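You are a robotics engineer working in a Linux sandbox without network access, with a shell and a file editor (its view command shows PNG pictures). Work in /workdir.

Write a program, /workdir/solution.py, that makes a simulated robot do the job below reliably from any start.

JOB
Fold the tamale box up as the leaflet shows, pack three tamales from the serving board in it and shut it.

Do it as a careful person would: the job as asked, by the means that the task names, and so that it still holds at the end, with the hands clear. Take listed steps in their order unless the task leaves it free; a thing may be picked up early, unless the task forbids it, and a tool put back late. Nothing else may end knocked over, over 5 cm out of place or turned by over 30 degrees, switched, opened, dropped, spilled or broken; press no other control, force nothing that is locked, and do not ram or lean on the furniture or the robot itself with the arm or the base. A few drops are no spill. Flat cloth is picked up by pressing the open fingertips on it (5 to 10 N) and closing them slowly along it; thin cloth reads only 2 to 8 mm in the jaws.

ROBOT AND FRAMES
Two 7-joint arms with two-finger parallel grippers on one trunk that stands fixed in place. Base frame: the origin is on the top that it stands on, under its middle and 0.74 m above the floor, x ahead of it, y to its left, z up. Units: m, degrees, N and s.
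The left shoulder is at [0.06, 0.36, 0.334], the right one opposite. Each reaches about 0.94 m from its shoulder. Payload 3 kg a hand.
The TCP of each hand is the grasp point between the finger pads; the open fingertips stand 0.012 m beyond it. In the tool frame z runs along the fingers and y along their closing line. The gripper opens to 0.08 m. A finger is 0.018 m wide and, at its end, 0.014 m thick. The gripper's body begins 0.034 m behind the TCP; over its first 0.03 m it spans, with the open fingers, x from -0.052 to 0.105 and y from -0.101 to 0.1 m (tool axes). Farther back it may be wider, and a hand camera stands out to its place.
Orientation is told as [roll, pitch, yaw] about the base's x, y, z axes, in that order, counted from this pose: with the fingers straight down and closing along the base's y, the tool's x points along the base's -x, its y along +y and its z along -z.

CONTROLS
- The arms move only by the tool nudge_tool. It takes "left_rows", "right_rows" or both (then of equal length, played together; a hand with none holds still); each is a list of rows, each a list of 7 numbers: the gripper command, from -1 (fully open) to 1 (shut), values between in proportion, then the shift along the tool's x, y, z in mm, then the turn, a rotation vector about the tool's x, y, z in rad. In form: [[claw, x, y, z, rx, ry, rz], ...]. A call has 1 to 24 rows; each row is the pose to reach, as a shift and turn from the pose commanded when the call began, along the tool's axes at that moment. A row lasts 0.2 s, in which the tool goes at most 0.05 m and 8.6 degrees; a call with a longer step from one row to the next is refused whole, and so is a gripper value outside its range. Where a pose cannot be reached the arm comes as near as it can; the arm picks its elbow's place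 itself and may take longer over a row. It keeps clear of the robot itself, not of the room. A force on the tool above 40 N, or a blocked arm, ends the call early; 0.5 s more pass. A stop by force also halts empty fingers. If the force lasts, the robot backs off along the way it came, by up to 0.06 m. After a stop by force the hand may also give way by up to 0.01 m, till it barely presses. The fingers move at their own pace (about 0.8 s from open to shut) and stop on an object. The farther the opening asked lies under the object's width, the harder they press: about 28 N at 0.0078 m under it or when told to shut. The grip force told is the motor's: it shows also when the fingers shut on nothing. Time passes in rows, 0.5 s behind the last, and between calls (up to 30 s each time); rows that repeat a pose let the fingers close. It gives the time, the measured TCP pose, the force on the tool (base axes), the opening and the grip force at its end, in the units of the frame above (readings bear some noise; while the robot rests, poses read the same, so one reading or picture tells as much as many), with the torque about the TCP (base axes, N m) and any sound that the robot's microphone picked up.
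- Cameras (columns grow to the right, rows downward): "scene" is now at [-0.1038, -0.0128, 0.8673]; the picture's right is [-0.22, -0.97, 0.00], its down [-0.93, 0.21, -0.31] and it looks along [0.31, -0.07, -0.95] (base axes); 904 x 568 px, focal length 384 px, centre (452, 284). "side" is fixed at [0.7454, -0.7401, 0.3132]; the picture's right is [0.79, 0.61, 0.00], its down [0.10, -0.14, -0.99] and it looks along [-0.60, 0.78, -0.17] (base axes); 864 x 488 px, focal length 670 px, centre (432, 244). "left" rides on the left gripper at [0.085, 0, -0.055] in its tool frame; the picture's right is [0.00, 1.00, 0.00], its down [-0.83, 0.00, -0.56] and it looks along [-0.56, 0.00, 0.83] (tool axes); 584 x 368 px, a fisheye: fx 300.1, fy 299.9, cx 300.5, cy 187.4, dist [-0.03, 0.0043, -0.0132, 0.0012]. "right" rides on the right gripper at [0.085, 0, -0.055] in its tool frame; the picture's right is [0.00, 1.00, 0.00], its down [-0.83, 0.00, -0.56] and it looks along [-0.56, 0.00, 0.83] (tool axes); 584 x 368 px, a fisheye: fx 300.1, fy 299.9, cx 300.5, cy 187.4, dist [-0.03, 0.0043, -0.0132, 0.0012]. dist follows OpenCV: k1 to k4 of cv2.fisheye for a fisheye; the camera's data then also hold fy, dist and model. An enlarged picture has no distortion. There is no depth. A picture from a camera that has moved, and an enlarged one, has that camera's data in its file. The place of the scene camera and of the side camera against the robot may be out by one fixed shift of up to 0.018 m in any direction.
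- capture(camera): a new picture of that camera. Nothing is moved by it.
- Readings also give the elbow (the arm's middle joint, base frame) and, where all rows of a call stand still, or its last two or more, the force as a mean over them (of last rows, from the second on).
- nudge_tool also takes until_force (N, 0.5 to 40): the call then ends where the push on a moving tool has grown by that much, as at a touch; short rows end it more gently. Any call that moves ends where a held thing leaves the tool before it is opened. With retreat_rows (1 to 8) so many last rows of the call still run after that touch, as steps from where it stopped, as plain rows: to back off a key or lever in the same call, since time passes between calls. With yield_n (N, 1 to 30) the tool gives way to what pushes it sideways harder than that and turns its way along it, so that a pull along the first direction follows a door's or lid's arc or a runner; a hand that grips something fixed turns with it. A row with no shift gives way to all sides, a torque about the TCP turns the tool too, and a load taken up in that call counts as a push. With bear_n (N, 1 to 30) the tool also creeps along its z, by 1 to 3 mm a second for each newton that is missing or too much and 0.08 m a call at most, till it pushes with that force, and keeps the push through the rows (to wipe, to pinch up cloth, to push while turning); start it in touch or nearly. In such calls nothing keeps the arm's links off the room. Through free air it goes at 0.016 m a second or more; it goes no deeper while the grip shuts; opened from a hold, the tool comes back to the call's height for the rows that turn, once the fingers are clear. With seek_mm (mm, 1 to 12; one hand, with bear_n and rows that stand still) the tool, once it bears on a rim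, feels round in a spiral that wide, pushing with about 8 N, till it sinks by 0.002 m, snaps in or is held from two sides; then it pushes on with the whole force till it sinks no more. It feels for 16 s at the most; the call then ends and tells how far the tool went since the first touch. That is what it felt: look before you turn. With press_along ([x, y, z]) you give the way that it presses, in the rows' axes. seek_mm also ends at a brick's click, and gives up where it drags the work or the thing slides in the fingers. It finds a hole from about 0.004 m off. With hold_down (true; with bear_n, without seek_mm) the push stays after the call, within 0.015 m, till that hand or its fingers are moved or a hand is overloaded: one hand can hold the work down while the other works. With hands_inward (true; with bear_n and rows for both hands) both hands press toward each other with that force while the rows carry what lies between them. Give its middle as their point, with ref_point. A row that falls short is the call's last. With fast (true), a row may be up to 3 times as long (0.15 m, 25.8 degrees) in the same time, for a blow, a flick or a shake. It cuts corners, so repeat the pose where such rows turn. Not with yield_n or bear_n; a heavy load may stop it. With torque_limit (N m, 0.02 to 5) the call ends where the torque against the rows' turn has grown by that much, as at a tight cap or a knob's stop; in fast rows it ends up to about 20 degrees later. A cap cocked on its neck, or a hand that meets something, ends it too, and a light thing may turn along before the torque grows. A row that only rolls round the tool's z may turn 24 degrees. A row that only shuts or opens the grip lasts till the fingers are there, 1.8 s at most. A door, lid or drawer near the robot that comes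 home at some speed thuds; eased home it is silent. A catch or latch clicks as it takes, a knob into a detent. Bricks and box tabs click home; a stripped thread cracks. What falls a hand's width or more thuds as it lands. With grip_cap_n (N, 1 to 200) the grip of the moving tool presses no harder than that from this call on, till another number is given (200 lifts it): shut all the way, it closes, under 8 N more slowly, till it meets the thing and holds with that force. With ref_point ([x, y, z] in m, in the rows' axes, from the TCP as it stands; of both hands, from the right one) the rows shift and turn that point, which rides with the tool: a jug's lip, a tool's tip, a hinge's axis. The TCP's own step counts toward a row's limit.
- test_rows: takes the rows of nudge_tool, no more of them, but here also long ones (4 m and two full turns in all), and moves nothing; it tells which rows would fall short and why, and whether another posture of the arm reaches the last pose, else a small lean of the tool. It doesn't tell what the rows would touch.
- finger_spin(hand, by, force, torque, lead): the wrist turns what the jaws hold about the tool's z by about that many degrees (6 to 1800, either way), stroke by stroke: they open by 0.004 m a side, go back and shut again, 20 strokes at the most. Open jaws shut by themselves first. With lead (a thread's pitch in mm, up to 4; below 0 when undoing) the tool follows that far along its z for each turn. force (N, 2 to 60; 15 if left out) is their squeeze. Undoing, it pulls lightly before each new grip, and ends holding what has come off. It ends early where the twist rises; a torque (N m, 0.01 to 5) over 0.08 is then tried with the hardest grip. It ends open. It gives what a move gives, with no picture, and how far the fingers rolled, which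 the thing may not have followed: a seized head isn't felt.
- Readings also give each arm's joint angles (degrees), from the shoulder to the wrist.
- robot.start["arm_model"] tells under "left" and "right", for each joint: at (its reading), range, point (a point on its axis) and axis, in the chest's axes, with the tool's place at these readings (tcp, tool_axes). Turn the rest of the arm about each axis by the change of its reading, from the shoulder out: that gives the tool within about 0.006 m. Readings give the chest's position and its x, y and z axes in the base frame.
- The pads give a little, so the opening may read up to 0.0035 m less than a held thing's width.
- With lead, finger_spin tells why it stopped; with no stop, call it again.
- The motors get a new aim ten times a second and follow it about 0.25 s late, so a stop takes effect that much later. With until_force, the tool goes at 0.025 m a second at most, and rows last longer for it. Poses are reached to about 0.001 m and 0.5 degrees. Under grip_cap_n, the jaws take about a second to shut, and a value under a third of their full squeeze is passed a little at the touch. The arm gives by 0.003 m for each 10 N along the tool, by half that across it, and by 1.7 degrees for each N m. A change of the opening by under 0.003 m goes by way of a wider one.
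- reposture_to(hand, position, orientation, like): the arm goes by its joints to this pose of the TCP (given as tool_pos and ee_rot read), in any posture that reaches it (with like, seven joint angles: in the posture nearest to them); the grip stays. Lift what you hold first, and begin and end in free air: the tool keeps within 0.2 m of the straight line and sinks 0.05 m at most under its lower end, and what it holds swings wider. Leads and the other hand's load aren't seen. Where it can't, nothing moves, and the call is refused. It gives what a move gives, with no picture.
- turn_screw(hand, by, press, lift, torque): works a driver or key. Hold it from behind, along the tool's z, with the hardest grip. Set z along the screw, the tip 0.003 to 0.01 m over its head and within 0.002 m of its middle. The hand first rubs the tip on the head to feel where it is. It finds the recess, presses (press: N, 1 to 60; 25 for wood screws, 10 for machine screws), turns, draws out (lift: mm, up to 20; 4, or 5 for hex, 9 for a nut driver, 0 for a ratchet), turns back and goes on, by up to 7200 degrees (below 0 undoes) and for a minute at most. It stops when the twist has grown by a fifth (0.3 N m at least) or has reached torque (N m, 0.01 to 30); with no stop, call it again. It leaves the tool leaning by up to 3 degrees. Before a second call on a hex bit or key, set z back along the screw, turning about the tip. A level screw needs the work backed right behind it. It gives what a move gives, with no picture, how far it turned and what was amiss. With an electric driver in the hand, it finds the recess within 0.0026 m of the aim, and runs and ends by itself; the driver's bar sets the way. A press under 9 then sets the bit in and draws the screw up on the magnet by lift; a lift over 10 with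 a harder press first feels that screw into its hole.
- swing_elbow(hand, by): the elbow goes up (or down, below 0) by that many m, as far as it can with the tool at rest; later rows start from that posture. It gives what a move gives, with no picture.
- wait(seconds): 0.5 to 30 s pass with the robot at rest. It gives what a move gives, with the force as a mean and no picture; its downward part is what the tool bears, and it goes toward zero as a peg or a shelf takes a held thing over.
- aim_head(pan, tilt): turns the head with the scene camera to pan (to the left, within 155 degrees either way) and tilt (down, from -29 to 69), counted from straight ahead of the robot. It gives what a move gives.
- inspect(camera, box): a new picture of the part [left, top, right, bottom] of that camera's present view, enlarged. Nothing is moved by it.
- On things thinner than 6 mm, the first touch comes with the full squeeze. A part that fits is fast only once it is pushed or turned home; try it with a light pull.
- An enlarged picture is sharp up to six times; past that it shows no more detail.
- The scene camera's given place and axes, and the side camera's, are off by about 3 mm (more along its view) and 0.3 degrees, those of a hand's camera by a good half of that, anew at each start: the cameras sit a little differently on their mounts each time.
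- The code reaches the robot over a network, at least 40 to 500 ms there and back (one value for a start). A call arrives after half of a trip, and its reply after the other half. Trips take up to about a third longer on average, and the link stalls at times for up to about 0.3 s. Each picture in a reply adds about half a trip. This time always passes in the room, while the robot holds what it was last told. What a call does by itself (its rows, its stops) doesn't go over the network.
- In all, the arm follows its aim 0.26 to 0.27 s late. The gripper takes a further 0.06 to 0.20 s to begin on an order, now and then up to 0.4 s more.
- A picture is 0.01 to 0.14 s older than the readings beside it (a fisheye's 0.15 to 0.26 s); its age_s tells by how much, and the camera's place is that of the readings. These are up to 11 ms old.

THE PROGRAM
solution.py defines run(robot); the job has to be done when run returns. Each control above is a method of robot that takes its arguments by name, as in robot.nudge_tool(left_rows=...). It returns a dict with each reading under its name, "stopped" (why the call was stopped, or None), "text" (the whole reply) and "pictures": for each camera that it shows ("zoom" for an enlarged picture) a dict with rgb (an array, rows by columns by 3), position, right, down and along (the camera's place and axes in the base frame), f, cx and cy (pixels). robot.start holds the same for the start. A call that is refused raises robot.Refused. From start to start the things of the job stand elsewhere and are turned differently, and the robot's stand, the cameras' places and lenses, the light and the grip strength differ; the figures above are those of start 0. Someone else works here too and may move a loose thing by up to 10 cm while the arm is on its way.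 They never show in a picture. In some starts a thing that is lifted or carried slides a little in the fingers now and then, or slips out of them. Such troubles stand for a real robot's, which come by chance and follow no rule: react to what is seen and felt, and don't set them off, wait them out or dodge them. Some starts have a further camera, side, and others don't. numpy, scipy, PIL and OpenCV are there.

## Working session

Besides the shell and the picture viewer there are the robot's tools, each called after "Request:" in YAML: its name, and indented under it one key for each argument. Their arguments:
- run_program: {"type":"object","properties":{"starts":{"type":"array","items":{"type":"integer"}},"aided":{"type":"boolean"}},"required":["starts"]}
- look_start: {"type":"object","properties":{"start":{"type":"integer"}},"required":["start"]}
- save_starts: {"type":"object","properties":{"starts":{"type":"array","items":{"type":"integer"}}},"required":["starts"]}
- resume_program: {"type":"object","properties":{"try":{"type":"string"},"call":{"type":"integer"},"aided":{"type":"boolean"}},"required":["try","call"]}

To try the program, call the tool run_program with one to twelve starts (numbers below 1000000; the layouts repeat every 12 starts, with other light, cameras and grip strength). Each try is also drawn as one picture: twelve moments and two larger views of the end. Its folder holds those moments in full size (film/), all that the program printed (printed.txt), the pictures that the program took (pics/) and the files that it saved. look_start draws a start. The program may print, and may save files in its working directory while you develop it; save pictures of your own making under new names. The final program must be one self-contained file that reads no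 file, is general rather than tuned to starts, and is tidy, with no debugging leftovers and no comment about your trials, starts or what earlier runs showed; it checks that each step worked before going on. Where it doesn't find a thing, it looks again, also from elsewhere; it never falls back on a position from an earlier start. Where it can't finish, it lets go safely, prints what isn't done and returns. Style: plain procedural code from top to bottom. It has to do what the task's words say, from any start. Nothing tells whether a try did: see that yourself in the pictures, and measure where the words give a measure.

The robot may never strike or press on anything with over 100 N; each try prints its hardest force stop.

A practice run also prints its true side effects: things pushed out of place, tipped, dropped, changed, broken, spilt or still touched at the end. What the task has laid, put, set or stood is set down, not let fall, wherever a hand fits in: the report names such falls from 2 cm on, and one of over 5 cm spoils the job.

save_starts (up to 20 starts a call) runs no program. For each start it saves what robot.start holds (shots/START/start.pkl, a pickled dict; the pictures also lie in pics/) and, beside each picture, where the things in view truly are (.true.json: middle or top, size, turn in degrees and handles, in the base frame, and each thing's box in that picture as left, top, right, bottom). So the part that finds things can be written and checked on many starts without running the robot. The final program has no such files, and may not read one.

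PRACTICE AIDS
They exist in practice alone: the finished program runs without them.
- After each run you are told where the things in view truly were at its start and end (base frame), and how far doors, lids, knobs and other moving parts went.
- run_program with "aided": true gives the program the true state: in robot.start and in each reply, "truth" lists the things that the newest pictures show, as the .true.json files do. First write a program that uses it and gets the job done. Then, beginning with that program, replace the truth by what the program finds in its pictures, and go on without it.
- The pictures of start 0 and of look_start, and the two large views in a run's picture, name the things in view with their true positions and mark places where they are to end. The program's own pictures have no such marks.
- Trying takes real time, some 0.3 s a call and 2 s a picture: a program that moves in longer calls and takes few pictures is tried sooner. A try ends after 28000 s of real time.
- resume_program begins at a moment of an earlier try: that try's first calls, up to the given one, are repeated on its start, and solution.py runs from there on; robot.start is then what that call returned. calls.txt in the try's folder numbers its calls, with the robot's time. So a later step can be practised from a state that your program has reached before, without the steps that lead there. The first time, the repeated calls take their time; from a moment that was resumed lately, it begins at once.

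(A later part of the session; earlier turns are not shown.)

Request:
run_program:
  starts: [100,101,102,103,104,105,106,107,108,109,110,111]

```text
start 100: the program ran to its end; ended at 890 s after 409 calls; force stops 2, the hardest at 40 N; side effects: none; picture: runs/093_start100/film.png
truly, at the start (base frame, m): tamale box middle [0.163, -0.103, 0.002], turned 171.0 degrees; tamale middle [0.064, 0.195, 0.022], turned 175.0 degrees; tamale box inside top [0.162, -0.105, 0.003], turned 171.0 degrees; tamale middle [0.228, 0.195, 0.022], turned -175.0 degrees; tamale middle [0.146, 0.195, 0.022], turned -180.0 degrees; box leaflet middle [0.442, -0.232, 0.133], turned -108.0 degrees; tamale box left front ear middle [0.289, -0.021, 0.002], turned to -0.0 degrees (shut 90.0, open 0.0); door lever middle [0.772, 0.612, 0.281], turned to -0.0 degrees (shut 0.0, open 40.0); tamale box left side middle [0.274, -0.12, 0.002], turned to -0.0 degrees (shut 90.0, open 0.0)
truly, at the end (base frame, m): tamale box middle [0.246, 0.045, 0.002], turned -179.0 degrees; tamale middle [0.304, 0.043, 0.013], turned -179.0 degrees; tamale box inside top [0.246, 0.043, 0.003], turned -179.0 degrees; tamale middle [0.19, 0.043, 0.013], turned -180.0 degrees; tamale middle [0.247, 0.043, 0.013], turned -179.0 degrees; tamale box wall top middle [0.245, 0.116, 0.055], turned to 82.3 degrees (shut 90.0, open 0.0); tamale box left front ear middle [0.302, 0.116, 0.028], turned to 89.6 degrees (shut 90.0, open 0.0); tamale box front wall middle [0.245, 0.119, 0.028], turned to 89.5 degrees (shut 90.0, open 0.0); tamale box inner wall middle [0.245, 0.112, 0.029], turned to 96.9 degrees (shut 90.0, open 0.0); tamale box lid flap middle [0.245, 0.107, 0.03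], turned to 86.5 degrees (shut 90.0, open 0.0); box leaflet middle [0.476, -0.244, 0.133], turned -108.0 degrees; tamale box left lid wing middle [0.326, 0.042, 0.033], turned to 94.6 degrees (shut 90.0, open 0.0); tamale box left side middle [0.332, 0.046, 0.028], turned to 89.4 degrees (shut 90.0, open 0.0); tamale box right front ear middle [0.187, 0.115, 0.028], turned to 89.6 degrees (shut 90.0, open 0.0); tamale box lid middle [0.246, 0.038, 0.053], turned to 93.3 degrees (shut 90.0, open 0.0); serving board middle [0.146, 0.195, 0.006], turned -90.0 degrees
truly, parts that move: tamale box left front ear turns from 90 (shut) to 0 (open) degrees: -0 at the start, -0 to 128.8 on the way, 89.6 at the end; door lever turns from 0 (shut) to 40 (open) degrees: -0 at the start, -0 to -0 on the way, -0 at the end; tamale box left side turns from 90 (shut) to 0 (open) degrees: -0 at the start, -0 to 115 on the way, 89.4 at the end; tamale box left lid wing turns from 90 (shut) to 0 (open) degrees: 0 at the start, 0 to 172 on the way, 94.6 at the end; tamale box left back ear turns from 90 (shut) to 0 (open) degrees: 0 at the start, -0.1 to 172 on the way, 89.6 at the end; tamale box inner wall turns from 90 (shut) to 0 (open) degrees: -0 at the start, -6.9 to 107.7 on the way, 96.9 at the end; tamale box wall top turns from 90 (shut) to 0 (open) degrees: -0 at the start, -0 to 97.9 on the way, 82.3 at the end; tamale box front wall turns from 90 (shut) to 0 (open) degrees: -0 at the start, -5.7 to 90.6 on the way, 89.5 at the end
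The box is folded, packed with three tamales and shut.

start 101: the program ran to its end; ended at 1007 s after 415 calls; force stops 3, the hardest at 40 N; side effects: none; picture: runs/093_start101/film.png
truly, at the start (base frame, m): tamale box middle [0.189, -0.141, 0.002], turned -176.0 degrees; tamale middle [0.146, 0.195, 0.022], turned -180.0 degrees; tamale box inside top [0.189, -0.143, 0.003], turned -176.0 degrees; tamale middle [0.064, 0.195, 0.022], turned 175.0 degrees; tamale middle [0.228, 0.195, 0.022], turned -175.0 degrees; box leaflet middle [0.451, -0.234, 0.133], turned -87.0 degrees; tamale box left back ear middle [0.309, -0.233, 0.002], turned to 0.0 degrees (shut 90.0, open 0.0); tamale box left side middle [0.302, -0.133, 0.002], turned to -0.0 degrees (shut 90.0, open 0.0); tamale box left lid wing middle [0.305, -0.333, 0.002], turned to 0.0 degrees (shut 90.0, open 0.0)
truly, at the end (base frame, m): tamale box middle [0.246, 0.042, 0.002], turned -179.0 degrees; tamale middle [0.303, 0.043, 0.013], turned -179.0 degrees; tamale box inside top [0.246, 0.041, 0.003], turned -179.0 degrees; tamale middle [0.19, 0.041, 0.013], turned -179.0 degrees; tamale middle [0.246, 0.041, 0.013], turned -179.0 degrees; tamale box wall top middle [0.245, 0.113, 0.055], turned to 80.5 degrees (shut 90.0, open 0.0); tamale box left front ear middle [0.302, 0.115, 0.028], turned to 89.6 degrees (shut 90.0, open 0.0); tamale box front wall middle [0.245, 0.117, 0.028], turned to 89.5 degrees (shut 90.0, open 0.0); tamale box lid flap middle [0.245, 0.105, 0.033], turned to 87.9 degrees (shut 90.0, open 0.0); tamale box inner wall middle [0.245, 0.11, 0.03], turned to 98.6 degrees (shut 90.0, open 0.0); box leaflet middle [0.478, -0.233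, 0.133], turned -87.0 degrees; tamale box left lid wing middle [0.326, 0.041, 0.035], turned to 95.6 degrees (shut 90.0, open 0.0); tamale box left side middle [0.333, 0.044, 0.028], turned to 89.2 degrees (shut 90.0, open 0.0); tamale box lid middle [0.246, 0.036, 0.055], turned to 91.8 degrees (shut 90.0, open 0.0); serving board middle [0.146, 0.195, 0.006], turned -90.0 degrees; tamale box left back ear middle [0.305, -0.027, 0.028], turned to 90.2 degrees (shut 90.0, open 0.0)
truly, parts that move: tamale box left back ear turns from 90 (shut) to 0 (open) degrees: 0 at the start, -0.1 to 172 on the way, 90.2 at the end; tamale box left side turns from 90 (shut) to 0 (open) degrees: -0 at the start, -0 to 114.5 on the way, 89.2 at the end; tamale box left lid wing turns from 90 (shut) to 0 (open) degrees: 0 at the start, 0 to 172 on the way, 95.6 at the end; door lever turns from 0 (shut) to 40 (open) degrees: -0 at the start, -0 to -0 on the way, -0 at the end; tamale box lid flap turns from 90 (shut) to 0 (open) degrees: 0 at the start, -0.6 to 114.3 on the way, 87.9 at the end; tamale box lid turns from 90 (shut) to 0 (open) degrees: 0 at the start, -2.1 to 91.8 on the way, 91.8 at the end; tamale box inner wall turns from 90 (shut) to 0 (open) degrees: -0 at the start, -7.2 to 108.4 on the way, 98.6 at the end; tamale box left front ear turns from 90 (shut) to 0 (open) degrees: -0 at the start, -0 to 128.4 on the way, 89.6 at the end
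The box is folded, packed with three tamales and shut.

start 102: the program ran to its end; ended at 852 s after 422 calls; force stops 4, the hardest at 40 N; side effects: none; picture: runs/093_start102/film.png
truly, at the start (base frame, m): tamale box middle [0.209, -0.141, 0.002], turned -174.0 degrees; tamale middle [0.228, 0.195, 0.022], turned -175.0 degrees; tamale box inside top [0.209, -0.143, 0.003], turned -174.0 degrees; tamale middle [0.064, 0.195, 0.022], turned 175.0 degrees; tamale middle [0.146, 0.195, 0.022], turned -180.0 degrees; box leaflet middle [0.459, -0.215, 0.133], turned -83.0 degrees; tamale box left side middle [0.321, -0.129, 0.002], turned to -0.0 degrees (shut 90.0, open 0.0); tamale box left back ear middle [0.332, -0.228, 0.002], turned to 0.0 degrees (shut 90.0, open 0.0); tamale box left front ear middle [0.31, -0.03, 0.002], turned to -0.0 degrees (shut 90.0, open 0.0); tamale box left lid wing middle [0.331, -0.329, 0.002], turned to 0.0 degrees (shut 90.0, open 0.0); tamale box back wall middle [0.219, -0.241, 0.002], turned to -0.0 degrees (shut 90.0, open 0.0)
truly, at the end (base frame, m): tamale box middle [0.244, 0.044, 0.002], turned -179.0 degrees; tamale middle [0.299, 0.044, 0.013], turned -178.0 degrees; tamale box inside top [0.244, 0.043, 0.003], turned -179.0 degrees; tamale middle [0.192, 0.042, 0.013], turned -179.0 degrees; tamale middle [0.246, 0.044, 0.013], turned -179.0 degrees; tamale box wall top middle [0.242, 0.115, 0.055], turned to 81.5 degrees (shut 90.0, open 0.0); tamale box left front ear middle [0.3, 0.117, 0.028], turned to 89.6 degrees (shut 90.0, open 0.0); tamale box front wall middle [0.242, 0.119, 0.028], turned to 89.5 degrees (shut 90.0, open 0.0); tamale box inner wall middle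 [0.242, 0.112, 0.029], turned to 97.6 degrees (shut 90.0, open 0.0); tamale box lid flap middle [0.242, 0.107, 0.031], turned to 86.9 degrees (shut 90.0, open 0.0); box leaflet middle [0.487, -0.211, 0.133], turned -83.0 degrees; tamale box left lid wing middle [0.324, 0.042, 0.034], turned to 93.9 degrees (shut 90.0, open 0.0); tamale box left side middle [0.331, 0.047, 0.028], turned to 89.4 degrees (shut 90.0, open 0.0); tamale box right front ear middle [0.185, 0.114, 0.028], turned to 89.6 degrees (shut 90.0, open 0.0); tamale box lid middle [0.244, 0.037, 0.054], turned to 92.9 degrees (shut 90.0, open 0.0); serving board middle [0.146, 0.195, 0.006], turned -90.0 degrees
truly, parts that move: tamale box left side turns from 90 (shut) to 0 (open) degrees: -0 at the start, -0 to 115.2 on the way, 89.4 at the end; tamale box left back ear turns from 90 (shut) to 0 (open) degrees: 0 at the start, 0 to 172 on the way, 89.7 at the end; tamale box left front ear turns from 90 (shut) to 0 (open) degrees: -0 at the start, -0 to 130.2 on the way, 89.6 at the end; tamale box left lid wing turns from 90 (shut) to 0 (open) degrees: 0 at the start, 0 to 172 on the way, 93.9 at the end; tamale box back wall turns from 90 (shut) to 0 (open) degrees: -0 at the start, -11 to 90.5 on the way, 87.8 at the end; tamale box lid flap turns from 90 (shut) to 0 (open) degrees: 0 at the start, -0.6 to 111.9 on the way, 86.9 at the end; tamale box lid turns from 90 (shut) to 0 (open) degrees: 0 at the start, -2 to 92.9 on the way, 92.9 at the end; tamale box inner wall turns from 90 (shut) to 0 (open) degrees: -0 at the start, -7.1 to 109 on the way, 97.6 at the end
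The box is folded, packed with three tamales and shut.

start 103: the program ran to its end; ended at 910 s after 388 calls; force stops 0; side effects: none; picture: runs/093_start103/film.png
truly, at the start (base frame, m): tamale box middle [0.139, -0.133, 0.002], turned 174.0 degrees; tamale middle [0.146, 0.195, 0.022], turned -180.0 degrees; tamale box inside top [0.139, -0.135, 0.003], turned 174.0 degrees; tamale middle [0.228, 0.195, 0.022], turned -175.0 degrees; tamale middle [0.064, 0.195, 0.022], turned 175.0 degrees; box leaflet middle [0.466, -0.182, 0.133], turned -87.0 degrees
truly, at the end (base frame, m): tamale box middle [0.244, 0.045, 0.002], turned -179.0 degrees; tamale middle [0.302, 0.045, 0.013], turned -179.0 degrees; tamale box inside top [0.244, 0.043, 0.003], turned -179.0 degrees; tamale middle [0.189, 0.041, 0.013], turned -179.0 degrees; tamale middle [0.245, 0.043, 0.013], turned -179.0 degrees; tamale box wall top middle [0.242, 0.116, 0.055], turned to 82.1 degrees (shut 90.0, open 0.0); tamale box left front ear middle [0.3, 0.117, 0.028], turned to 89.6 degrees (shut 90.0, open 0.0); tamale box front wall middle [0.242, 0.119, 0.028], turned to 89.5 degrees (shut 90.0, open 0.0); tamale box inner wall middle [0.242, 0.112, 0.029], turned to 97.1 degrees (shut 90.0, open 0.0); tamale box lid flap middle [0.242, 0.108, 0.03], turned to 86.8 degrees (shut 90.0, open 0.0); box leaflet middle [0.466, -0.182, 0.133], turned -87.0 degrees; tamale box left lid wing middle [0.324, 0.043, 0.033], turned to 95.0 degrees (shut 90.0, open 0.0); tamale box left side middle [0.331, 0.047, 0.028], turned to 89.4 degrees (shut 90.0, open 0.0); tamale box right front ear middle [0.185, 0.114, 0.028], turned to 89.6 degrees (shut 90.0, open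 0.0); tamale box lid middle [0.244, 0.038, 0.053], turned to 93.1 degrees (shut 90.0, open 0.0); serving board middle [0.146, 0.195, 0.006], turned -90.0 degrees
truly, parts that move: tamale box left lid wing turns from 90 (shut) to 0 (open) degrees: 0 at the start, 0 to 172 on the way, 95 at the end; tamale box left back ear turns from 90 (shut) to 0 (open) degrees: 0 at the start, -0.2 to 172 on the way, 90.1 at the end; tamale box inner wall turns from 90 (shut) to 0 (open) degrees: -0 at the start, -6.6 to 108.3 on the way, 97.1 at the end; tamale box left front ear turns from 90 (shut) to 0 (open) degrees: -0 at the start, -0 to 128 on the way, 89.6 at the end; tamale box wall top turns from 90 (shut) to 0 (open) degrees: -0 at the start, -0 to 98.1 on the way, 82.1 at the end; tamale box front wall turns from 90 (shut) to 0 (open) degrees: -0 at the start, -5.3 to 90.5 on the way, 89.5 at the end; tamale box left side turns from 90 (shut) to 0 (open) degrees: -0 at the start, -0 to 115.3 on the way, 89.4 at the end; tamale box back wall turns from 90 (shut) to 0 (open) degrees: -0 at the start, -8.6 to 90.5 on the way, 87.9 at the end
The box is folded, packed with three tamales and shut.

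start 104: the program ran to its end; ended at 1017 s after 417 calls; force stops 3, the hardest at 40 N; side effects: none; picture: runs/093_start104/film.png
truly, at the start (base frame, m): tamale box middle [0.192, -0.109, 0.002], turned -172.0 degrees; tamale middle [0.228, 0.195, 0.022], turned -175.0 degrees; tamale box inside top [0.192, -0.111, 0.003], turned -172.0 degrees; tamale middle [0.146, 0.195, 0.022], turned -180.0 degrees; tamale middle [0.064, 0.195, 0.022], turned 175.0 degrees; box leaflet middle [0.49, -0.182, 0.133], turned -80.0 degrees; door lever middle [0.772, 0.612, 0.281], turned to -0.0 degrees (shut 0.0, open 40.0); tamale box left back ear middle [0.318, -0.193, 0.002], turned to 0.0 degrees (shut 90.0, open 0.0); tamale box left side middle [0.304, -0.094, 0.002], turned to -0.0 degrees (shut 90.0, open 0.0); tamale box left front ear middle [0.291, 0.005, 0.002], turned to -0.0 degrees (shut 90.0, open 0.0)
truly, at the end (base frame, m): tamale box middle [0.247, 0.046, 0.002], turned -179.0 degrees; tamale middle [0.305, 0.044, 0.013], turned -179.0 degrees; tamale box inside top [0.247, 0.044, 0.003], turned -179.0 degrees; tamale middle [0.192, 0.042, 0.013], turned -180.0 degrees; tamale middle [0.249, 0.044, 0.013], turned -180.0 degrees; tamale box wall top middle [0.247, 0.117, 0.055], turned to 85.7 degrees (shut 90.0, open 0.0); tamale box left front ear middle [0.304, 0.117, 0.028], turned to 89.6 degrees (shut 90.0, open 0.0); tamale box front wall middle [0.247, 0.12, 0.028], turned to 89.5 degrees (shut 90.0, open 0.0); tamale box inner wall middle [0.247, 0.113, 0.029], turned to 93.5 degrees (shut 90.0, open 0.0); tamale box lid flap middle [0.247, 0.108, 0.032], turned to 87.2 degrees (shut 90.0, open 0.0);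 box leaflet middle [0.49, -0.182, 0.133], turned -80.0 degrees; tamale box left lid wing middle [0.327, 0.042, 0.034], turned to 95.5 degrees (shut 90.0, open 0.0); tamale box left side middle [0.334, 0.046, 0.028], turned to 89.3 degrees (shut 90.0, open 0.0); tamale box lid middle [0.247, 0.038, 0.054], turned to 92.6 degrees (shut 90.0, open 0.0); serving board middle [0.146, 0.195, 0.006], turned -90.0 degrees; tamale box left back ear middle [0.305, -0.025, 0.028], turned to 89.8 degrees (shut 90.0, open 0.0)
truly, parts that move: door lever turns from 0 (shut) to 40 (open) degrees: -0 at the start, -0 to -0 on the way, -0 at the end; tamale box left back ear turns from 90 (shut) to 0 (open) degrees: 0 at the start, 0 to 172 on the way, 89.8 at the end; tamale box left side turns from 90 (shut) to 0 (open) degrees: -0 at the start, -0 to 115.2 on the way, 89.3 at the end; tamale box left front ear turns from 90 (shut) to 0 (open) degrees: -0 at the start, -0 to 131.1 on the way, 89.6 at the end; tamale box left lid wing turns from 90 (shut) to 0 (open) degrees: 0 at the start, 0 to 172 on the way, 95.5 at the end; tamale box lid flap turns from 90 (shut) to 0 (open) degrees: 0 at the start, -0.6 to 115.5 on the way, 87.2 at the end; tamale box lid turns from 90 (shut) to 0 (open) degrees: 0 at the start, -1.6 to 92.6 on the way, 92.6 at the end; tamale box inner wall turns from 90 (shut) to 0 (open) degrees: -0 at the start, -7 to 104.1 on the way, 93.5 at the end
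Trying to pack three tamales: the tamale is not between the fingers.
The box is folded, packed with three tamales and shut.

start 105: the program ran to its end; ended at 868 s after 421 calls; force stops 0; side effects: none; picture: runs/093_start105/film.png
truly, at the start (base frame, m): tamale box middle [0.168, -0.154, 0.002], turned 154.0 degrees; tamale middle [0.064, 0.195, 0.022], turned 175.0 degrees; tamale box inside top [0.167, -0.156, 0.003], turned 154.0 degrees; tamale middle [0.228, 0.195, 0.022], turned -175.0 degrees; tamale middle [0.146, 0.195, 0.022], turned -180.0 degrees; box leaflet middle [0.446, -0.17, 0.133], turned -90.0 degrees; tamale box left front ear middle [0.313, -0.113, 0.002], turned to -0.0 degrees (shut 90.0, open 0.0); tamale box left side middle [0.27, -0.204, 0.002], turned to -0.0 degrees (shut 90.0, open 0.0); door lever middle [0.772, 0.612, 0.281], turned to -0.0 degrees (shut 0.0, open 40.0); tamale box inner wall middle [0.238, -0.01, 0.002], turned to -0.0 degrees (shut 90.0, open 0.0); tamale box wall top middle [0.225, -0.037, 0.002], turned to -0.0 degrees (shut 90.0, open 0.0); tamale box front wall middle [0.212, -0.064, 0.002], turned to -0.0 degrees (shut 90.0, open 0.0); tamale box left back ear middle [0.226, -0.294, 0.002], turned to 0.0 degrees (shut 90.0, open 0.0)
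truly, at the end (base frame, m): tamale box middle [0.246, 0.045, 0.002], turned -179.0 degrees; tamale middle [0.3, 0.041, 0.013], turned -179.0 degrees; tamale box inside top [0.246, 0.043, 0.003], turned -179.0 degrees; tamale middle [0.193, 0.04, 0.013], turned -179.0 degrees; tamale middle [0.247, 0.043, 0.013], turned -179.0 degrees; tamale box wall top middle [0.245, 0.116, 0.055], turned to 88.3 degrees (shut 90.0, open 0.0); tamale box left front ear middle [0.302, 0.117, 0.028], turned to 89.6 degrees (shut 90.0, open 0.0); tamale box front wall middle [0.245, 0.119, 0.028], turned to 89.5 degrees (shut 90.0, open 0.0); tamale box inner wall middle [0.245, 0.112, 0.029], turned to 90.9 degrees (shut 90.0, open 0.0); tamale box lid flap middle [0.245, 0.108, 0.031], turned to 86.8 degrees (shut 90.0, open 0.0); box leaflet middle [0.468, -0.171, 0.133], turned -90.0 degrees; tamale box left lid wing middle [0.327, 0.043, 0.034], turned to 94.4 degrees (shut 90.0, open 0.0); tamale box left side middle [0.333, 0.047, 0.028], turned to 89.4 degrees (shut 90.0, open 0.0); tamale box right front ear middle [0.187, 0.115, 0.028], turned to 89.6 degrees (shut 90.0, open 0.0); tamale box lid middle [0.246, 0.038, 0.054], turned to 92.9 degrees (shut 90.0, open 0.0); serving board middle [0.146, 0.195, 0.006], turned -90.0 degrees
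truly, parts that move: tamale box left front ear turns from 90 (shut) to 0 (open) degrees: -0 at the start, -0 to 127.2 on the way, 89.6 at the end; tamale box left side turns from 90 (shut) to 0 (open) degrees: -0 at the start, -0 to 109.5 on the way, 89.4 at the end; door lever turns from 0 (shut) to 40 (open) degrees: -0 at the start, -0 to -0 on the way, -0 at the end; tamale box inner wall turns from 90 (shut) to 0 (open) degrees: -0 at the start, -6.8 to 106.9 on the way, 90.9 at the end; tamale box wall top turns from 90 (shut) to 0 (open) degrees: -0 at the start, -0 to 98 on the way, 88.3 at the end; tamale box front wall turns from 90 (shut) to 0 (open) degrees: -0 at the start, -4.1 to 90.5 on the way, 89.5 at the end; tamale box left back ear turns from 90 (shut) to 0 (open) degrees: 0 at the start, -0.1 to 172 on the way, 89.5 at the end; tamale box right front ear turns from 90 (shut) to 0 (open) degrees: -0 at the start, -37.9 to 123 on the way, 89.6 at the end
The box is folded, packed with three tamales and shut.

start 106: the program ran to its end; ended at 1110 s after 556 calls; force stops 1, the hardest at 40 N; side effects: none; picture: runs/093_start106/film.png
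truly, at the start (base frame, m): tamale box middle [0.199, 0.117, 0.002], turned 9.0 degrees; tamale middle [0.072, -0.195, 0.022], turned 5.0 degrees; tamale box inside top [0.198, 0.118, 0.003], turned 9.0 degrees; tamale middle [0.154, -0.195, 0.022], turned 0.0 degrees; tamale middle [0.236, -0.195, 0.022], turned -5.0 degrees; tamale box right front ear middle [0.326, 0.035, 0.002], turned to -0.0 degrees (shut 90.0, open 0.0); tamale box right side middle [0.311, 0.134, 0.002], turned to -0.0 degrees (shut 90.0, open 0.0); tamale box right back ear middle [0.295, 0.233, 0.002], turned to 0.0 degrees (shut 90.0, open 0.0)
truly, at the end (base frame, m): tamale box middle [0.242, -0.048, 0.002], turned -2.0 degrees; tamale middle [0.299, -0.047, 0.013], turned -1.0 degrees; tamale box inside top [0.242, -0.047, 0.003], turned -2.0 degrees; tamale middle [0.186, -0.045, 0.013], turned -2.0 degrees; tamale middle [0.243, -0.043, 0.013], turned -1.0 degrees; tamale box wall top middle [0.24, -0.119, 0.055], turned to 82.4 degrees (shut 90.0, open 0.0); tamale box right front ear middle [0.297, -0.121, 0.028], turned to 89.6 degrees (shut 90.0, open 0.0); tamale box front wall middle [0.24, -0.123, 0.028], turned to 89.5 degrees (shut 90.0, open 0.0); tamale box inner wall middle [0.24, -0.116, 0.029], turned to 96.7 degrees (shut 90.0, open 0.0); tamale box lid flap middle [0.24, -0.111, 0.03], turned to 86.4 degrees (shut 90.0, open 0.0); tamale box right side middle [0.329, -0.051, 0.028], turned to 89.4 degrees (shut 90.0, open 0.0); tamale box right lid wing middle [0.323, -0.046, 0.033], turned to 93.7 degrees (shut 90.0, open 0.0); tamale box left front ear middle [0.182, -0.118, 0.028], turned to 89.6 degrees (shut 90.0, open 0.0); tamale box lid middle [0.242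, -0.041, 0.053], turned to 93.4 degrees (shut 90.0, open 0.0); serving board middle [0.156, -0.195, 0.006], turned 90.0 degrees; tamale box right back ear middle [0.301, 0.021, 0.028], turned to 89.5 degrees (shut 90.0, open 0.0)
truly, parts that move: tamale box right front ear turns from 90 (shut) to 0 (open) degrees: -0 at the start, -0 to 127.9 on the way, 89.6 at the end; tamale box right side turns from 90 (shut) to 0 (open) degrees: -0 at the start, -0 to 114.9 on the way, 89.4 at the end; tamale box right back ear turns from 90 (shut) to 0 (open) degrees: 0 at the start, -0.2 to 172 on the way, 89.5 at the end; tamale box right lid wing turns from 90 (shut) to 0 (open) degrees: 0 at the start, 0 to 172 on the way, 93.7 at the end; tamale box inner wall turns from 90 (shut) to 0 (open) degrees: -0 at the start, -6.7 to 108.7 on the way, 96.7 at the end; tamale box wall top turns from 90 (shut) to 0 (open) degrees: -0 at the start, -0 to 97.7 on the way, 82.4 at the end; tamale box front wall turns from 90 (shut) to 0 (open) degrees: -0 at the start, -4.9 to 90.6 on the way, 89.5 at the end; tamale box left front ear turns from 90 (shut) to 0 (open) degrees: -0 at the start, -37.6 to 123.1 on the way, 89.6 at the end
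Trying to raise the front: the card is not bent far enough.
Trying to raise the front: the card is not bent far enough.
Trying to raise the front: the card is not bent far enough.
Trying to raise the front: the card is not bent far enough.
Trying to raise the front: the card is not bent far enough.
Trying to pack three tamales: the tamale is not between the fingers.
The box is folded, packed with three tamales and shut.

start 107: the program ran to its end; ended at 859 s after 402 calls; force stops 3, the hardest at 40 N; side effects: none; picture: runs/093_start107/film.png
truly, at the start (base frame, m): tamale box middle [0.165, 0.16, 0.002], turned 21.0 degrees; tamale middle [0.154, -0.195, 0.022], turned 0.0 degrees; tamale box inside top [0.164, 0.161, 0.003], turned 21.0 degrees; tamale middle [0.236, -0.195, 0.022], turned -5.0 degrees; tamale middle [0.072, -0.195, 0.022], turned 5.0 degrees; tamale box right front ear middle [0.306, 0.106, 0.002], turned to -0.0 degrees (shut 90.0, open 0.0); tamale box right side middle [0.271, 0.199, 0.002], turned to -0.0 degrees (shut 90.0, open 0.0); tamale box right back ear middle [0.236, 0.293, 0.002], turned to 0.0 degrees (shut 90.0, open 0.0)
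truly, at the end (base frame, m): tamale box middle [0.245, -0.046, 0.002], turned -1.0 degrees; tamale middle [0.298, -0.046, 0.013], turned 0.0 degrees; tamale box inside top [0.245, -0.044, 0.003], turned -1.0 degrees; tamale middle [0.191, -0.043, 0.013], turned -1.0 degrees; tamale middle [0.245, -0.044, 0.013], turned -1.0 degrees; tamale box wall top middle [0.244, -0.117, 0.055], turned to 81.2 degrees (shut 90.0, open 0.0); tamale box right front ear middle [0.301, -0.118, 0.028], turned to 89.6 degrees (shut 90.0, open 0.0); tamale box front wall middle [0.244, -0.12, 0.028], turned to 89.5 degrees (shut 90.0, open 0.0); tamale box inner wall middle [0.244, -0.113, 0.029], turned to 97.9 degrees (shut 90.0, open 0.0); tamale box lid flap middle [0.244, -0.109, 0.032], turned to 87.2 degrees (shut 90.0, open 0.0); tamale box right lid wing middle [0.325, -0.043, 0.034], turned to 94.3 degrees (shut 90.0, open 0.0); tamale box right side middle [0.331, -0.047, 0.028], turned to 89.3 degrees (shut 90.0, open 0.0); tamale box left front ear middle [0.186, -0.116, 0.028], turned to 89.6 degrees (shut 90.0, open 0.0); tamale box lid middle [0.245, -0.039, 0.054], turned to 92.6 degrees (shut 90.0, open 0.0); serving board middle [0.154, -0.195, 0.006], turned 90.0 degrees; tamale box right back ear middle [0.303, 0.024, 0.028], turned to 89.9 degrees (shut 90.0, open 0.0)
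truly, parts that move: tamale box right front ear turns from 90 (shut) to 0 (open) degrees: -0 at the start, -0 to 127 on the way, 89.6 at the end; tamale box right side turns from 90 (shut) to 0 (open) degrees: -0 at the start, -0 to 114.8 on the way, 89.3 at the end; tamale box right back ear turns from 90 (shut) to 0 (open) degrees: 0 at the start, 0 to 172 on the way, 89.9 at the end; tamale box right lid wing turns from 90 (shut) to 0 (open) degrees: 0 at the start, 0 to 172 on the way, 94.3 at the end; tamale box inner wall turns from 90 (shut) to 0 (open) degrees: -0 at the start, -7.6 to 101.5 on the way, 97.9 at the end; tamale box wall top turns from 90 (shut) to 0 (open) degrees: -0 at the start, -0 to 97.5 on the way, 81.2 at the end; tamale box front wall turns from 90 (shut) to 0 (open) degrees: -0 at the start, -6 to 90.6 on the way, 89.5 at the end; tamale box left front ear turns from 90 (shut) to 0 (open) degrees: -0 at the start, -33.8 to 124.6 on the way, 89.6 at the end
The box is folded, packed with three tamales and shut.

start 108: the program ran to its end; ended at 921 s after 431 calls; force stops 5, the hardest at 40 N; side effects: none; picture: runs/093_start108/film.png
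truly, at the start (base frame, m): tamale box middle [0.153, 0.098, 0.002], turned -8.0 degrees; tamale middle [0.072, -0.195, 0.022], turned 5.0 degrees; tamale box inside top [0.153, 0.1, 0.003], turned -8.0 degrees; tamale middle [0.154, -0.195, 0.022], turned 0.0 degrees; tamale middle [0.236, -0.195, 0.022], turned -5.0 degrees; tamale box right side middle [0.265, 0.083, 0.002], turned to -0.0 degrees (shut 90.0, open 0.0); tamale box right back ear middle [0.278, 0.182, 0.002], turned to 0.0 degrees (shut 90.0, open 0.0); tamale box right front ear middle [0.251, -0.016, 0.002], turned to -0.0 degrees (shut 90.0, open 0.0); tamale box right lid wing middle [0.281, 0.282, 0.002], turned to 0.0 degrees (shut 90.0, open 0.0)
truly, at the end (base frame, m): tamale box middle [0.245, -0.044, 0.002], turned -1.0 degrees; tamale middle [0.299, -0.044, 0.013], turned -2.0 degrees; tamale box inside top [0.245, -0.043, 0.003], turned -1.0 degrees; tamale middle [0.191, -0.04, 0.013], turned -1.0 degrees; tamale middle [0.246, -0.037, 0.013], turned -1.0 degrees; tamale box wall top middle [0.243, -0.115, 0.055], turned to 84.9 degrees (shut 90.0, open 0.0); tamale box right front ear middle [0.301, -0.116, 0.028], turned to 89.6 degrees (shut 90.0, open 0.0); tamale box front wall middle [0.243, -0.119, 0.028], turned to 89.5 degrees (shut 90.0, open 0.0); tamale box inner wall middle [0.243, -0.111, 0.029], turned to 94.3 degrees (shut 90.0, open 0.0); tamale box lid flap middle [0.243, -0.107, 0.031], turned to 87.1 degrees (shut 90.0, open 0.0); tamale box right lid wing middle [0.325, -0.042, 0.034], turned to 94.8 degrees (shut 90.0, open 0.0); tamale box right side middle [0.331, -0.046, 0.028], turned to 89.4 degrees (shut 90.0, open 0.0); tamale box left front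 ear middle [0.186, -0.114, 0.028], turned to 89.6 degrees (shut 90.0, open 0.0); tamale box lid middle [0.245, -0.037, 0.054], turned to 92.7 degrees (shut 90.0, open 0.0); serving board middle [0.154, -0.195, 0.006], turned 90.0 degrees; tamale box right back ear middle [0.303, 0.026, 0.028], turned to 89.7 degrees (shut 90.0, open 0.0)
truly, parts that move: tamale box right side turns from 90 (shut) to 0 (open) degrees: -0 at the start, -0 to 115 on the way, 89.4 at the end; tamale box right back ear turns from 90 (shut) to 0 (open) degrees: 0 at the start, 0 to 172 on the way, 89.7 at the end; tamale box right front ear turns from 90 (shut) to 0 (open) degrees: -0 at the start, -0 to 127.5 on the way, 89.6 at the end; tamale box right lid wing turns from 90 (shut) to 0 (open) degrees: 0 at the start, 0 to 172 on the way, 94.8 at the end; tamale box lid flap turns from 90 (shut) to 0 (open) degrees: 0 at the start, -0.5 to 113.9 on the way, 87.1 at the end; tamale box inner wall turns from 90 (shut) to 0 (open) degrees: -0 at the start, -6.8 to 108.1 on the way, 94.3 at the end; tamale box wall top turns from 90 (shut) to 0 (open) degrees: -0 at the start, -0 to 98 on the way, 84.9 at the end; tamale box front wall turns from 90 (shut) to 0 (open) degrees: -0 at the start, -4.3 to 90.5 on the way, 89.5 at the end
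Trying to pack three tamales: a finger met something beside the tamale.
The box is folded, packed with three tamales and shut.

start 109: the program ran to its end; ended at 959 s after 407 calls; force stops 0; side effects: none; picture: runs/093_start109/film.png
truly, at the start (base frame, m): tamale box middle [0.12, -0.138, 0.002], turned -177.0 degrees; tamale middle [0.228, 0.195, 0.022], turned -175.0 degrees; tamale box inside top [0.12, -0.14, 0.003], turned -177.0 degrees; tamale middle [0.064, 0.195, 0.022], turned 175.0 degrees; tamale middle [0.146, 0.195, 0.022], turned -180.0 degrees; box leaflet middle [0.461, -0.203, 0.133], turned -90.0 degrees; door lever middle [0.772, 0.612, 0.281], turned to -0.0 degrees (shut 0.0, open 40.0)
truly, at the end (base frame, m): tamale box middle [0.243, 0.044, 0.002], turned -178.0 degrees; tamale middle [0.298, 0.044, 0.013], turned -177.0 degrees; tamale box inside top [0.243, 0.043, 0.003], turned -178.0 degrees; tamale middle [0.188, 0.039, 0.013], turned -178.0 degrees; tamale middle [0.243, 0.043, 0.013], turned -178.0 degrees; tamale box wall top middle [0.24, 0.115, 0.055], turned to 81.5 degrees (shut 90.0, open 0.0); tamale box left front ear middle [0.298, 0.117, 0.028], turned to 89.6 degrees (shut 90.0, open 0.0); tamale box front wall middle [0.24, 0.119, 0.028], turned to 89.5 degrees (shut 90.0, open 0.0); tamale box inner wall middle [0.241, 0.112, 0.029], turned to 97.6 degrees (shut 90.0, open 0.0); box leaflet middle [0.461, -0.203, 0.133], turned -90.0 degrees; tamale box lid flap middle [0.241, 0.107, 0.032], turned to 87.1 degrees (shut 90.0, open 0.0); tamale box left lid wing middle [0.323, 0.043, 0.034], turned to 95.6 degrees (shut 90.0, open 0.0); tamale box left side middle [0.33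, 0.047, 0.028], turned to 89.3 degrees (shut 90.0, open 0.0); tamale box right front ear middle [0.183, 0.113, 0.028], turned to 89.6 degrees (shut 90.0, open 0.0); tamale box lid middle [0.243, 0.037, 0.054], turned to 92.7 degrees (shut 90.0, open 0.0); serving board middle [0.146, 0.195, 0.006], turned -90.0 degrees
truly, parts that move: door lever turns from 0 (shut) to 40 (open) degrees: -0 at the start, -0 to -0 on the way, -0 at the end; tamale box left lid wing turns from 90 (shut) to 0 (open) degrees: 0 at the start, 0 to 172 on the way, 95.6 at the end; tamale box left back ear turns from 90 (shut) to 0 (open) degrees: 0 at the start, -0.1 to 172 on the way, 89.8 at the end; tamale box left front ear turns from 90 (shut) to 0 (open) degrees: -0 at the start, -0 to 126.5 on the way, 89.6 at the end; tamale box inner wall turns from 90 (shut) to 0 (open) degrees: -0 at the start, -7.1 to 107.9 on the way, 97.6 at the end; tamale box wall top turns from 90 (shut) to 0 (open) degrees: -0 at the start, -0 to 97.9 on the way, 81.5 at the end; tamale box front wall turns from 90 (shut) to 0 (open) degrees: -0 at the start, -2.7 to 90.5 on the way, 89.5 at the end; tamale box left side turns from 90 (shut) to 0 (open) degrees: -0 at the start, -0 to 108.6 on the way, 89.3 at the end
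The box is folded, packed with three tamales and shut.

start 110: the program ran to its end; ended at 1070 s after 478 calls; force stops 0; side effects: none; picture: runs/093_start110/film.png
truly, at the start (base frame, m): tamale box middle [0.138, -0.144, 0.002], turned 171.0 degrees; tamale middle [0.178, 0.195, 0.022], turned -175.0 degrees; tamale box inside top [0.137, -0.145, 0.003], turned 171.0 degrees; tamale middle [0.014, 0.195, 0.022], turned 175.0 degrees; tamale middle [0.096, 0.195, 0.022], turned -180.0 degrees; box leaflet middle [0.411, -0.19, 0.133], turned -90.0 degrees; tamale box left front ear middle [0.265, -0.063, 0.002], turned to -0.0 degrees (shut 90.0, open 0.0); door lever middle [0.722, 0.612, 0.281], turned to -0.0 degrees (shut 0.0, open 40.0); tamale box left side middle [0.249, -0.161, 0.002], turned to -0.0 degrees (shut 90.0, open 0.0); tamale box inner wall middle [0.163, 0.014, 0.002], turned to -0.0 degrees (shut 90.0, open 0.0); tamale box wall top middle [0.158, -0.015, 0.002], turned to -0.0 degrees (shut 90.0, open 0.0); tamale box front wall middle [0.153, -0.044, 0.002], turned to -0.0 degrees (shut 90.0, open 0.0)
truly, at the end (base frame, m): tamale box middle [0.248, 0.045, 0.002], turned -179.0 degrees; tamale middle [0.304, 0.043, 0.013], turned -179.0 degrees; tamale box inside top [0.248, 0.043, 0.003], turned -179.0 degrees; tamale middle [0.194, 0.043, 0.013], turned -179.0 degrees; tamale middle [0.248, 0.045, 0.013], turned -179.0 degrees; tamale box wall top middle [0.246, 0.116, 0.055], turned to 90.1 degrees (shut 90.0, open 0.0); tamale box left front ear middle [0.304, 0.117, 0.028], turned to 89.6 degrees (shut 90.0, open 0.0); tamale box front wall middle [0.246, 0.119, 0.028], turned to 89.5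 degrees (shut 90.0, open 0.0); box leaflet middle [0.454, -0.191, 0.133], turned -90.0 degrees; tamale box inner wall middle [0.246, 0.112, 0.028], turned to 89.1 degrees (shut 90.0, open 0.0); tamale box lid flap middle [0.246, 0.107, 0.031], turned to 86.9 degrees (shut 90.0, open 0.0); tamale box left lid wing middle [0.328, 0.042, 0.034], turned to 95.1 degrees (shut 90.0, open 0.0); tamale box left side middle [0.334, 0.046, 0.028], turned to 89.4 degrees (shut 90.0, open 0.0); tamale box right front ear middle [0.189, 0.114, 0.028], turned to 89.6 degrees (shut 90.0, open 0.0); tamale box lid middle [0.248, 0.038, 0.054], turned to 92.9 degrees (shut 90.0, open 0.0); tamale box left back ear middle [0.307, -0.025, 0.028], turned to 89.6 degrees (shut 90.0, open 0.0)
truly, parts that move: tamale box left front ear turns from 90 (shut) to 0 (open) degrees: -0 at the start, -0 to 127.9 on the way, 89.6 at the end; door lever turns from 0 (shut) to 40 (open) degrees: -0 at the start, -0 to -0 on the way, -0 at the end; tamale box left side turns from 90 (shut) to 0 (open) degrees: -0 at the start, -0 to 115.5 on the way, 89.4 at the end; tamale box inner wall turns from 90 (shut) to 0 (open) degrees: -0 at the start, -7 to 103.4 on the way, 89.1 at the end; tamale box wall top turns from 90 (shut) to 0 (open) degrees: -0 at the start, -0 to 98.3 on the way, 90.1 at the end; tamale box front wall turns from 90 (shut) to 0 (open) degrees: -0 at the start, -5.3 to 90.7 on the way, 89.5 at the end; tamale box left lid wing turns from 90 (shut) to 0 (open) degrees: 0 at the start, 0 to 172 on the way, 95.1 at the end; tamale box left back ear turns from 90 (shut) to 0 (open) degrees: 0 at the start, -0.2 to 172 on the way, 89.6 at the end
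Trying to raise the back wall: the box slipped out of the fingers.
Trying to raise the back wall: the box has slid to the tips of the fingers.
The box is folded, packed with three tamales and shut.

start 111: the program ran to its end; ended at 956 s after 443 calls; force stops 0; side effects: none; picture: runs/093_start111/film.png
truly, at the start (base frame, m): tamale box middle [0.214, -0.113, 0.002], turned 176.0 degrees; tamale middle [0.146, 0.195, 0.022], turned -180.0 degrees; tamale box inside top [0.214, -0.115, 0.003], turned 176.0 degrees; tamale middle [0.064, 0.195, 0.022], turned 175.0 degrees; tamale middle [0.228, 0.195, 0.022], turned -175.0 degrees; door lever middle [0.772, 0.612, 0.281], turned to -0.0 degrees (shut 0.0, open 40.0); box leaflet middle [0.483, -0.201, 0.133], turned -86.0 degrees; tamale box left front ear middle [0.334, -0.021, 0.002], turned to -0.0 degrees (shut 90.0, open 0.0)
truly, at the end (base frame, m): tamale box middle [0.245, 0.042, 0.002], turned -179.0 degrees; tamale middle [0.3, 0.042, 0.013], turned -178.0 degrees; tamale box inside top [0.245, 0.04, 0.003], turned -179.0 degrees; tamale middle [0.193, 0.041, 0.013], turned -180.0 degrees; tamale middle [0.247, 0.043, 0.013], turned -179.0 degrees; tamale box wall top middle [0.244, 0.113, 0.055], turned to 83.9 degrees (shut 90.0, open 0.0); tamale box left front ear middle [0.301, 0.114, 0.028], turned to 89.6 degrees (shut 90.0, open 0.0); tamale box front wall middle [0.244, 0.116, 0.028], turned to 89.5 degrees (shut 90.0, open 0.0); tamale box inner wall middle [0.244, 0.109, 0.029], turned to 95.3 degrees (shut 90.0, open 0.0); tamale box lid flap middle [0.244, 0.105, 0.031], turned to 86.9 degrees (shut 90.0, open 0.0); box leaflet middle [0.483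, -0.201, 0.133], turned -86.0 degrees; tamale box left lid wing middle [0.326, 0.04, 0.034], turned to 94.7 degrees (shut 90.0, open 0.0); tamale box left side middle [0.332, 0.044, 0.028], turned to 89.4 degrees (shut 90.0, open 0.0); tamale box right front ear middle [0.187, 0.112, 0.028], turned to 89.6 degrees (shut 90.0, open 0.0); tamale box lid middle [0.245, 0.035, 0.054], turned to 92.9 degrees (shut 90.0, open 0.0); serving board middle [0.146, 0.195, 0.006], turned -90.0 degrees
truly, parts that move: door lever turns from 0 (shut) to 40 (open) degrees: -0 at the start, -0 to -0 on the way, -0 at the end; tamale box left front ear turns from 90 (shut) to 0 (open) degrees: -0 at the start, -0 to 129.4 on the way, 89.6 at the end; tamale box left lid wing turns from 90 (shut) to 0 (open) degrees: 0 at the start, 0 to 172 on the way, 94.7 at the end; tamale box left back ear turns from 90 (shut) to 0 (open) degrees: 0 at the start, 0 to 172 on the way, 90.6 at the end; tamale box lid flap turns from 90 (shut) to 0 (open) degrees: 0 at the start, 0 to 117.3 on the way, 86.9 at the end; tamale box lid turns from 90 (shut) to 0 (open) degrees: 0 at the start, -2.9 to 92.9 on the way, 92.9 at the end; tamale box inner wall turns from 90 (shut) to 0 (open) degrees: -0 at the start, -6.9 to 105.4 on the way, 95.3 at the end; tamale box wall top turns from 90 (shut) to 0 (open) degrees: -0 at the start, -0 to 98.2 on the way, 83.9 at the end
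Trying to fold the near wing: the card is not bent far enough.
Trying to pack three tamales: the tamale is not between the fingers.
The box is folded, packed with three tamales and shut.
```

View /workdir/runs/093_start106/film.png

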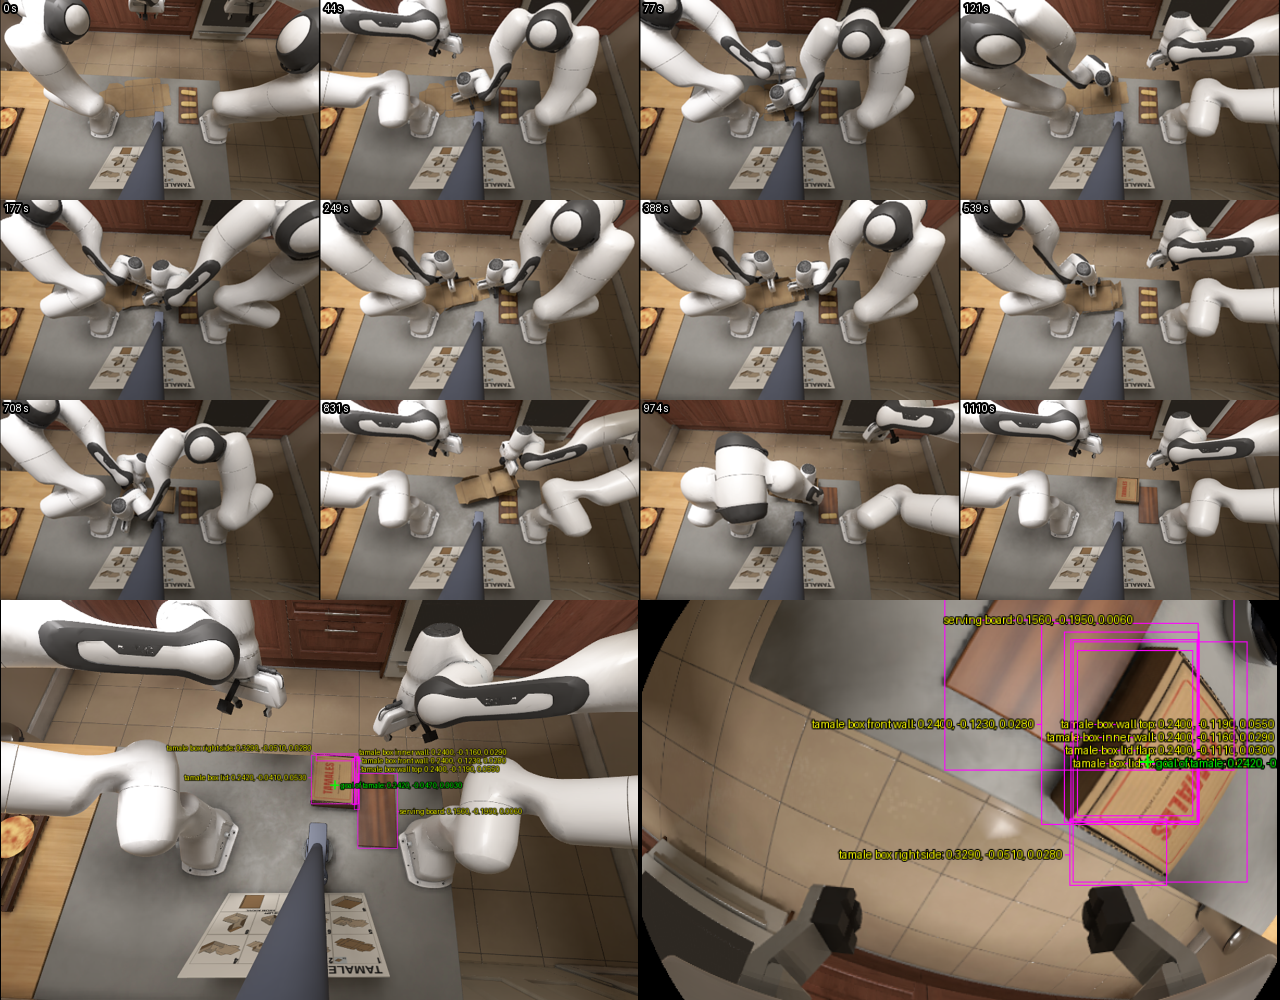

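```bash
cd /workdir; ls runs/093_start106 runs/093_start106/pics | head -150 | tr '\n' ' '; sed -n 95,200p runs/093_start106/calls.txt | cut -c1-150; ls /workdir /workdir/v
```

```text
runs/093_start106: calls.txt film film.png pics printed.txt solution.py  runs/093_start106/pics: 000_left.json 000_left.png 000_right.json 000_right.png 000_scene.json 000_scene.png 000_side.json 000_side.png 003_scene.json 003_scene.png 004_zoom.json 004_zoom.png 005_zoom.json 005_zoom.png 006_left.json 006_left.png 008_right.json 008_right.png 011_right.json 011_right.png 015_left.json 015_left.png 024_zoom.json 024_zoom.png 026_zoom.json 026_zoom.png 027_right.json 027_right.png 034_zoom.json 034_zoom.png 037_zoom.json 037_zoom.png 038_right.json 038_right.png 067_zoom.json 067_zoom.png 070_zoom.json 070_zoom.png 071_left.json 071_left.png 083_zoom.json 083_zoom.png 090_zoom.json 090_zoom.png 091_left.json 091_left.png 117_zoom.json 117_zoom.png 121_zoom.json 121_zoom.png 122_left.json 122_left.png 151_zoom.json 151_zoom.png 152_left.json 152_left.png 153_right.json 153_right.png 163_zoom.json 163_zoom.png 164_left.json 164_left.png 165_right.json 165_right.png 171_zoom.json 171_zoom.png 172_left.json 172_left.png 173_right.json 173_right.png 183_zoom.json 183_zoom.png 186_zoom.json 186_zoom.png 187_left.json 187_left.png 203_zoom.json 203_zoom.png 204_left.json 204_left.png 205_right.json 205_right.png 215_zoom.json 215_zoom.png 219_zoom.json 219_zoom.png 220_left.json 220_left.png 233_zoom.json 233_zoom.png 234_left.json 234_left.png 235_right.json 235_right.png 245_zoom.json 245_zoom.png 248_zoom.json 248_zoom.png 249_left.json 249_left.png 263_zoom.json 263_zoom.png 264_left.json 264_left.png 265_right.json 265_right.png 274_zoom.json 274_zoom.png 277_zoom.json 277_zoom.png 278_left.json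 278_left.png 292_zoom.json 292_zoom.png 293_left.json 293_left.png 294_right.json 294_right.png 303_zoom.json 303_zoom.png 306_zoom.json 306_zoom.png 307_left.json 307_left.png 320_zoom.json 320_zoom.png 321_left.json 321_left.png 322_right.json 322_right.png 345_zoom.json 345_zoom.png 348_zoom.json 348_zoom.png 349_right.json 349_right.png 354_zoom.json 354_zoom.png 355_left.json 355_left.png 356_right.json 95 187.4 s nudge_tool
96 190.3 s reposture_to
97 190.4 s inspect
98 190.6 s capture
99 194.1 s nudge_tool
100 195.7 s nudge_tool
101 199.2 s nudge_tool
102 202.6 s nudge_tool
103 203.7 s nudge_tool
104 206.9 s reposture_to
105 208.9 s nudge_tool
106 212.1 s nudge_tool
107 214.6 s nudge_tool
108 217.6 s nudge_tool
109 221.0 s nudge_tool
110 221.8 s nudge_tool
111 223.4 s reposture_to
112 225.4 s nudge_tool
113 229.1 s nudge_tool
114 231.7 s nudge_tool
115 234.7 s nudge_tool
116 236.2 s reposture_to
117 238.3 s nudge_tool
118 239.9 s nudge_tool
119 241.3 s nudge_tool
120 242.7 s nudge_tool
121 243.8 s nudge_tool
122 245.5 s reposture_to
123 245.6 s inspect
124 245.7 s capture
125 245.8 s capture
126 248.7 s nudge_tool
127 250.3 s nudge_tool
128 252.7 s nudge_tool
129 257.4 s nudge_tool
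130 261.0 s nudge_tool
131 264.0 s nudge_tool
132 266.4 s nudge_tool
133 266.4 s inspect
134 266.5 s capture
135 266.6 s capture
136 270.4 s nudge_tool
137 274.2 s nudge_tool
138 278.8 s nudge_tool
139 283.3 s nudge_tool
140 283.3 s inspect
141 283.5 s capture
142 283.6 s capture
143 285.4 s nudge_tool
144 287.6 s nudge_tool
145 288.3 s nudge_tool
146 292.0 s reposture_to
147 294.1 s nudge_tool
148 295.9 s nudge_tool
149 298.5 s nudge_tool
150 300.9 s reposture_to
151 301.0 s inspect
152 302.9 s nudge_tool
153 305.8 s reposture_to
154 305.8 s inspect
155 305.9 s capture
156 309.4 s nudge_tool
157 311.0 s nudge_tool
158 318.9 s nudge_tool
159 321.2 s nudge_tool
160 322.8 s nudge_tool
161 324.1 s nudge_tool
162 325.5 s nudge_tool
163 326.5 s nudge_tool
164 330.1 s reposture_to
165 333.0 s nudge_tool
166 336.8 s nudge_tool
167 341.4 s nudge_tool
168 345.8 s nudge_tool
169 345.8 s inspect
170 345.9 s capture
171 346.0 s capture
172 347.9 s nudge_tool
173 350.1 s nudge_tool
174 350.8 s nudge_tool
175 354.4 s reposture_to
176 356.6 s nudge_tool
177 358.4 s nudge_tool
178 360.9 s nudge_tool
179 363.4 s reposture_to
180 363.4 s inspect
181 365.1 s nudge_tool
182 368.0 s reposture_to
183 368.1 s inspect
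184 368.2 s capture
185 371.7 s nudge_tool
186 373.2 s nudge_tool
187 376.7 s nudge_tool
188 378.8 s nudge_tool
189 380.4 s nudge_tool
190 381.4 s nudge_tool
191 385.0 s reposture_to
192 387.9 s nudge_tool
193 391.7 s nudge_tool
194 396.3 s nudge_tool
195 400.7 s nudge_tool
196 400.7 s inspect
197 400.9 s capture
198 400.9 s capture
199 402.8 s nudge_tool
200 405.0 s nudge_tool
/workdir:
dev
dg.sh
final_084.py
mk.sh
p
pics
runs
shots
sol_final_a.py
solution.py
start0
v

/workdir/v:
mk.py
mock2.py
t.py
t1.py
t2.py
t3.py
t4.py
t5.py
t6.py
t7.py
t8.py
t9.py
truth.py
vis.py
```

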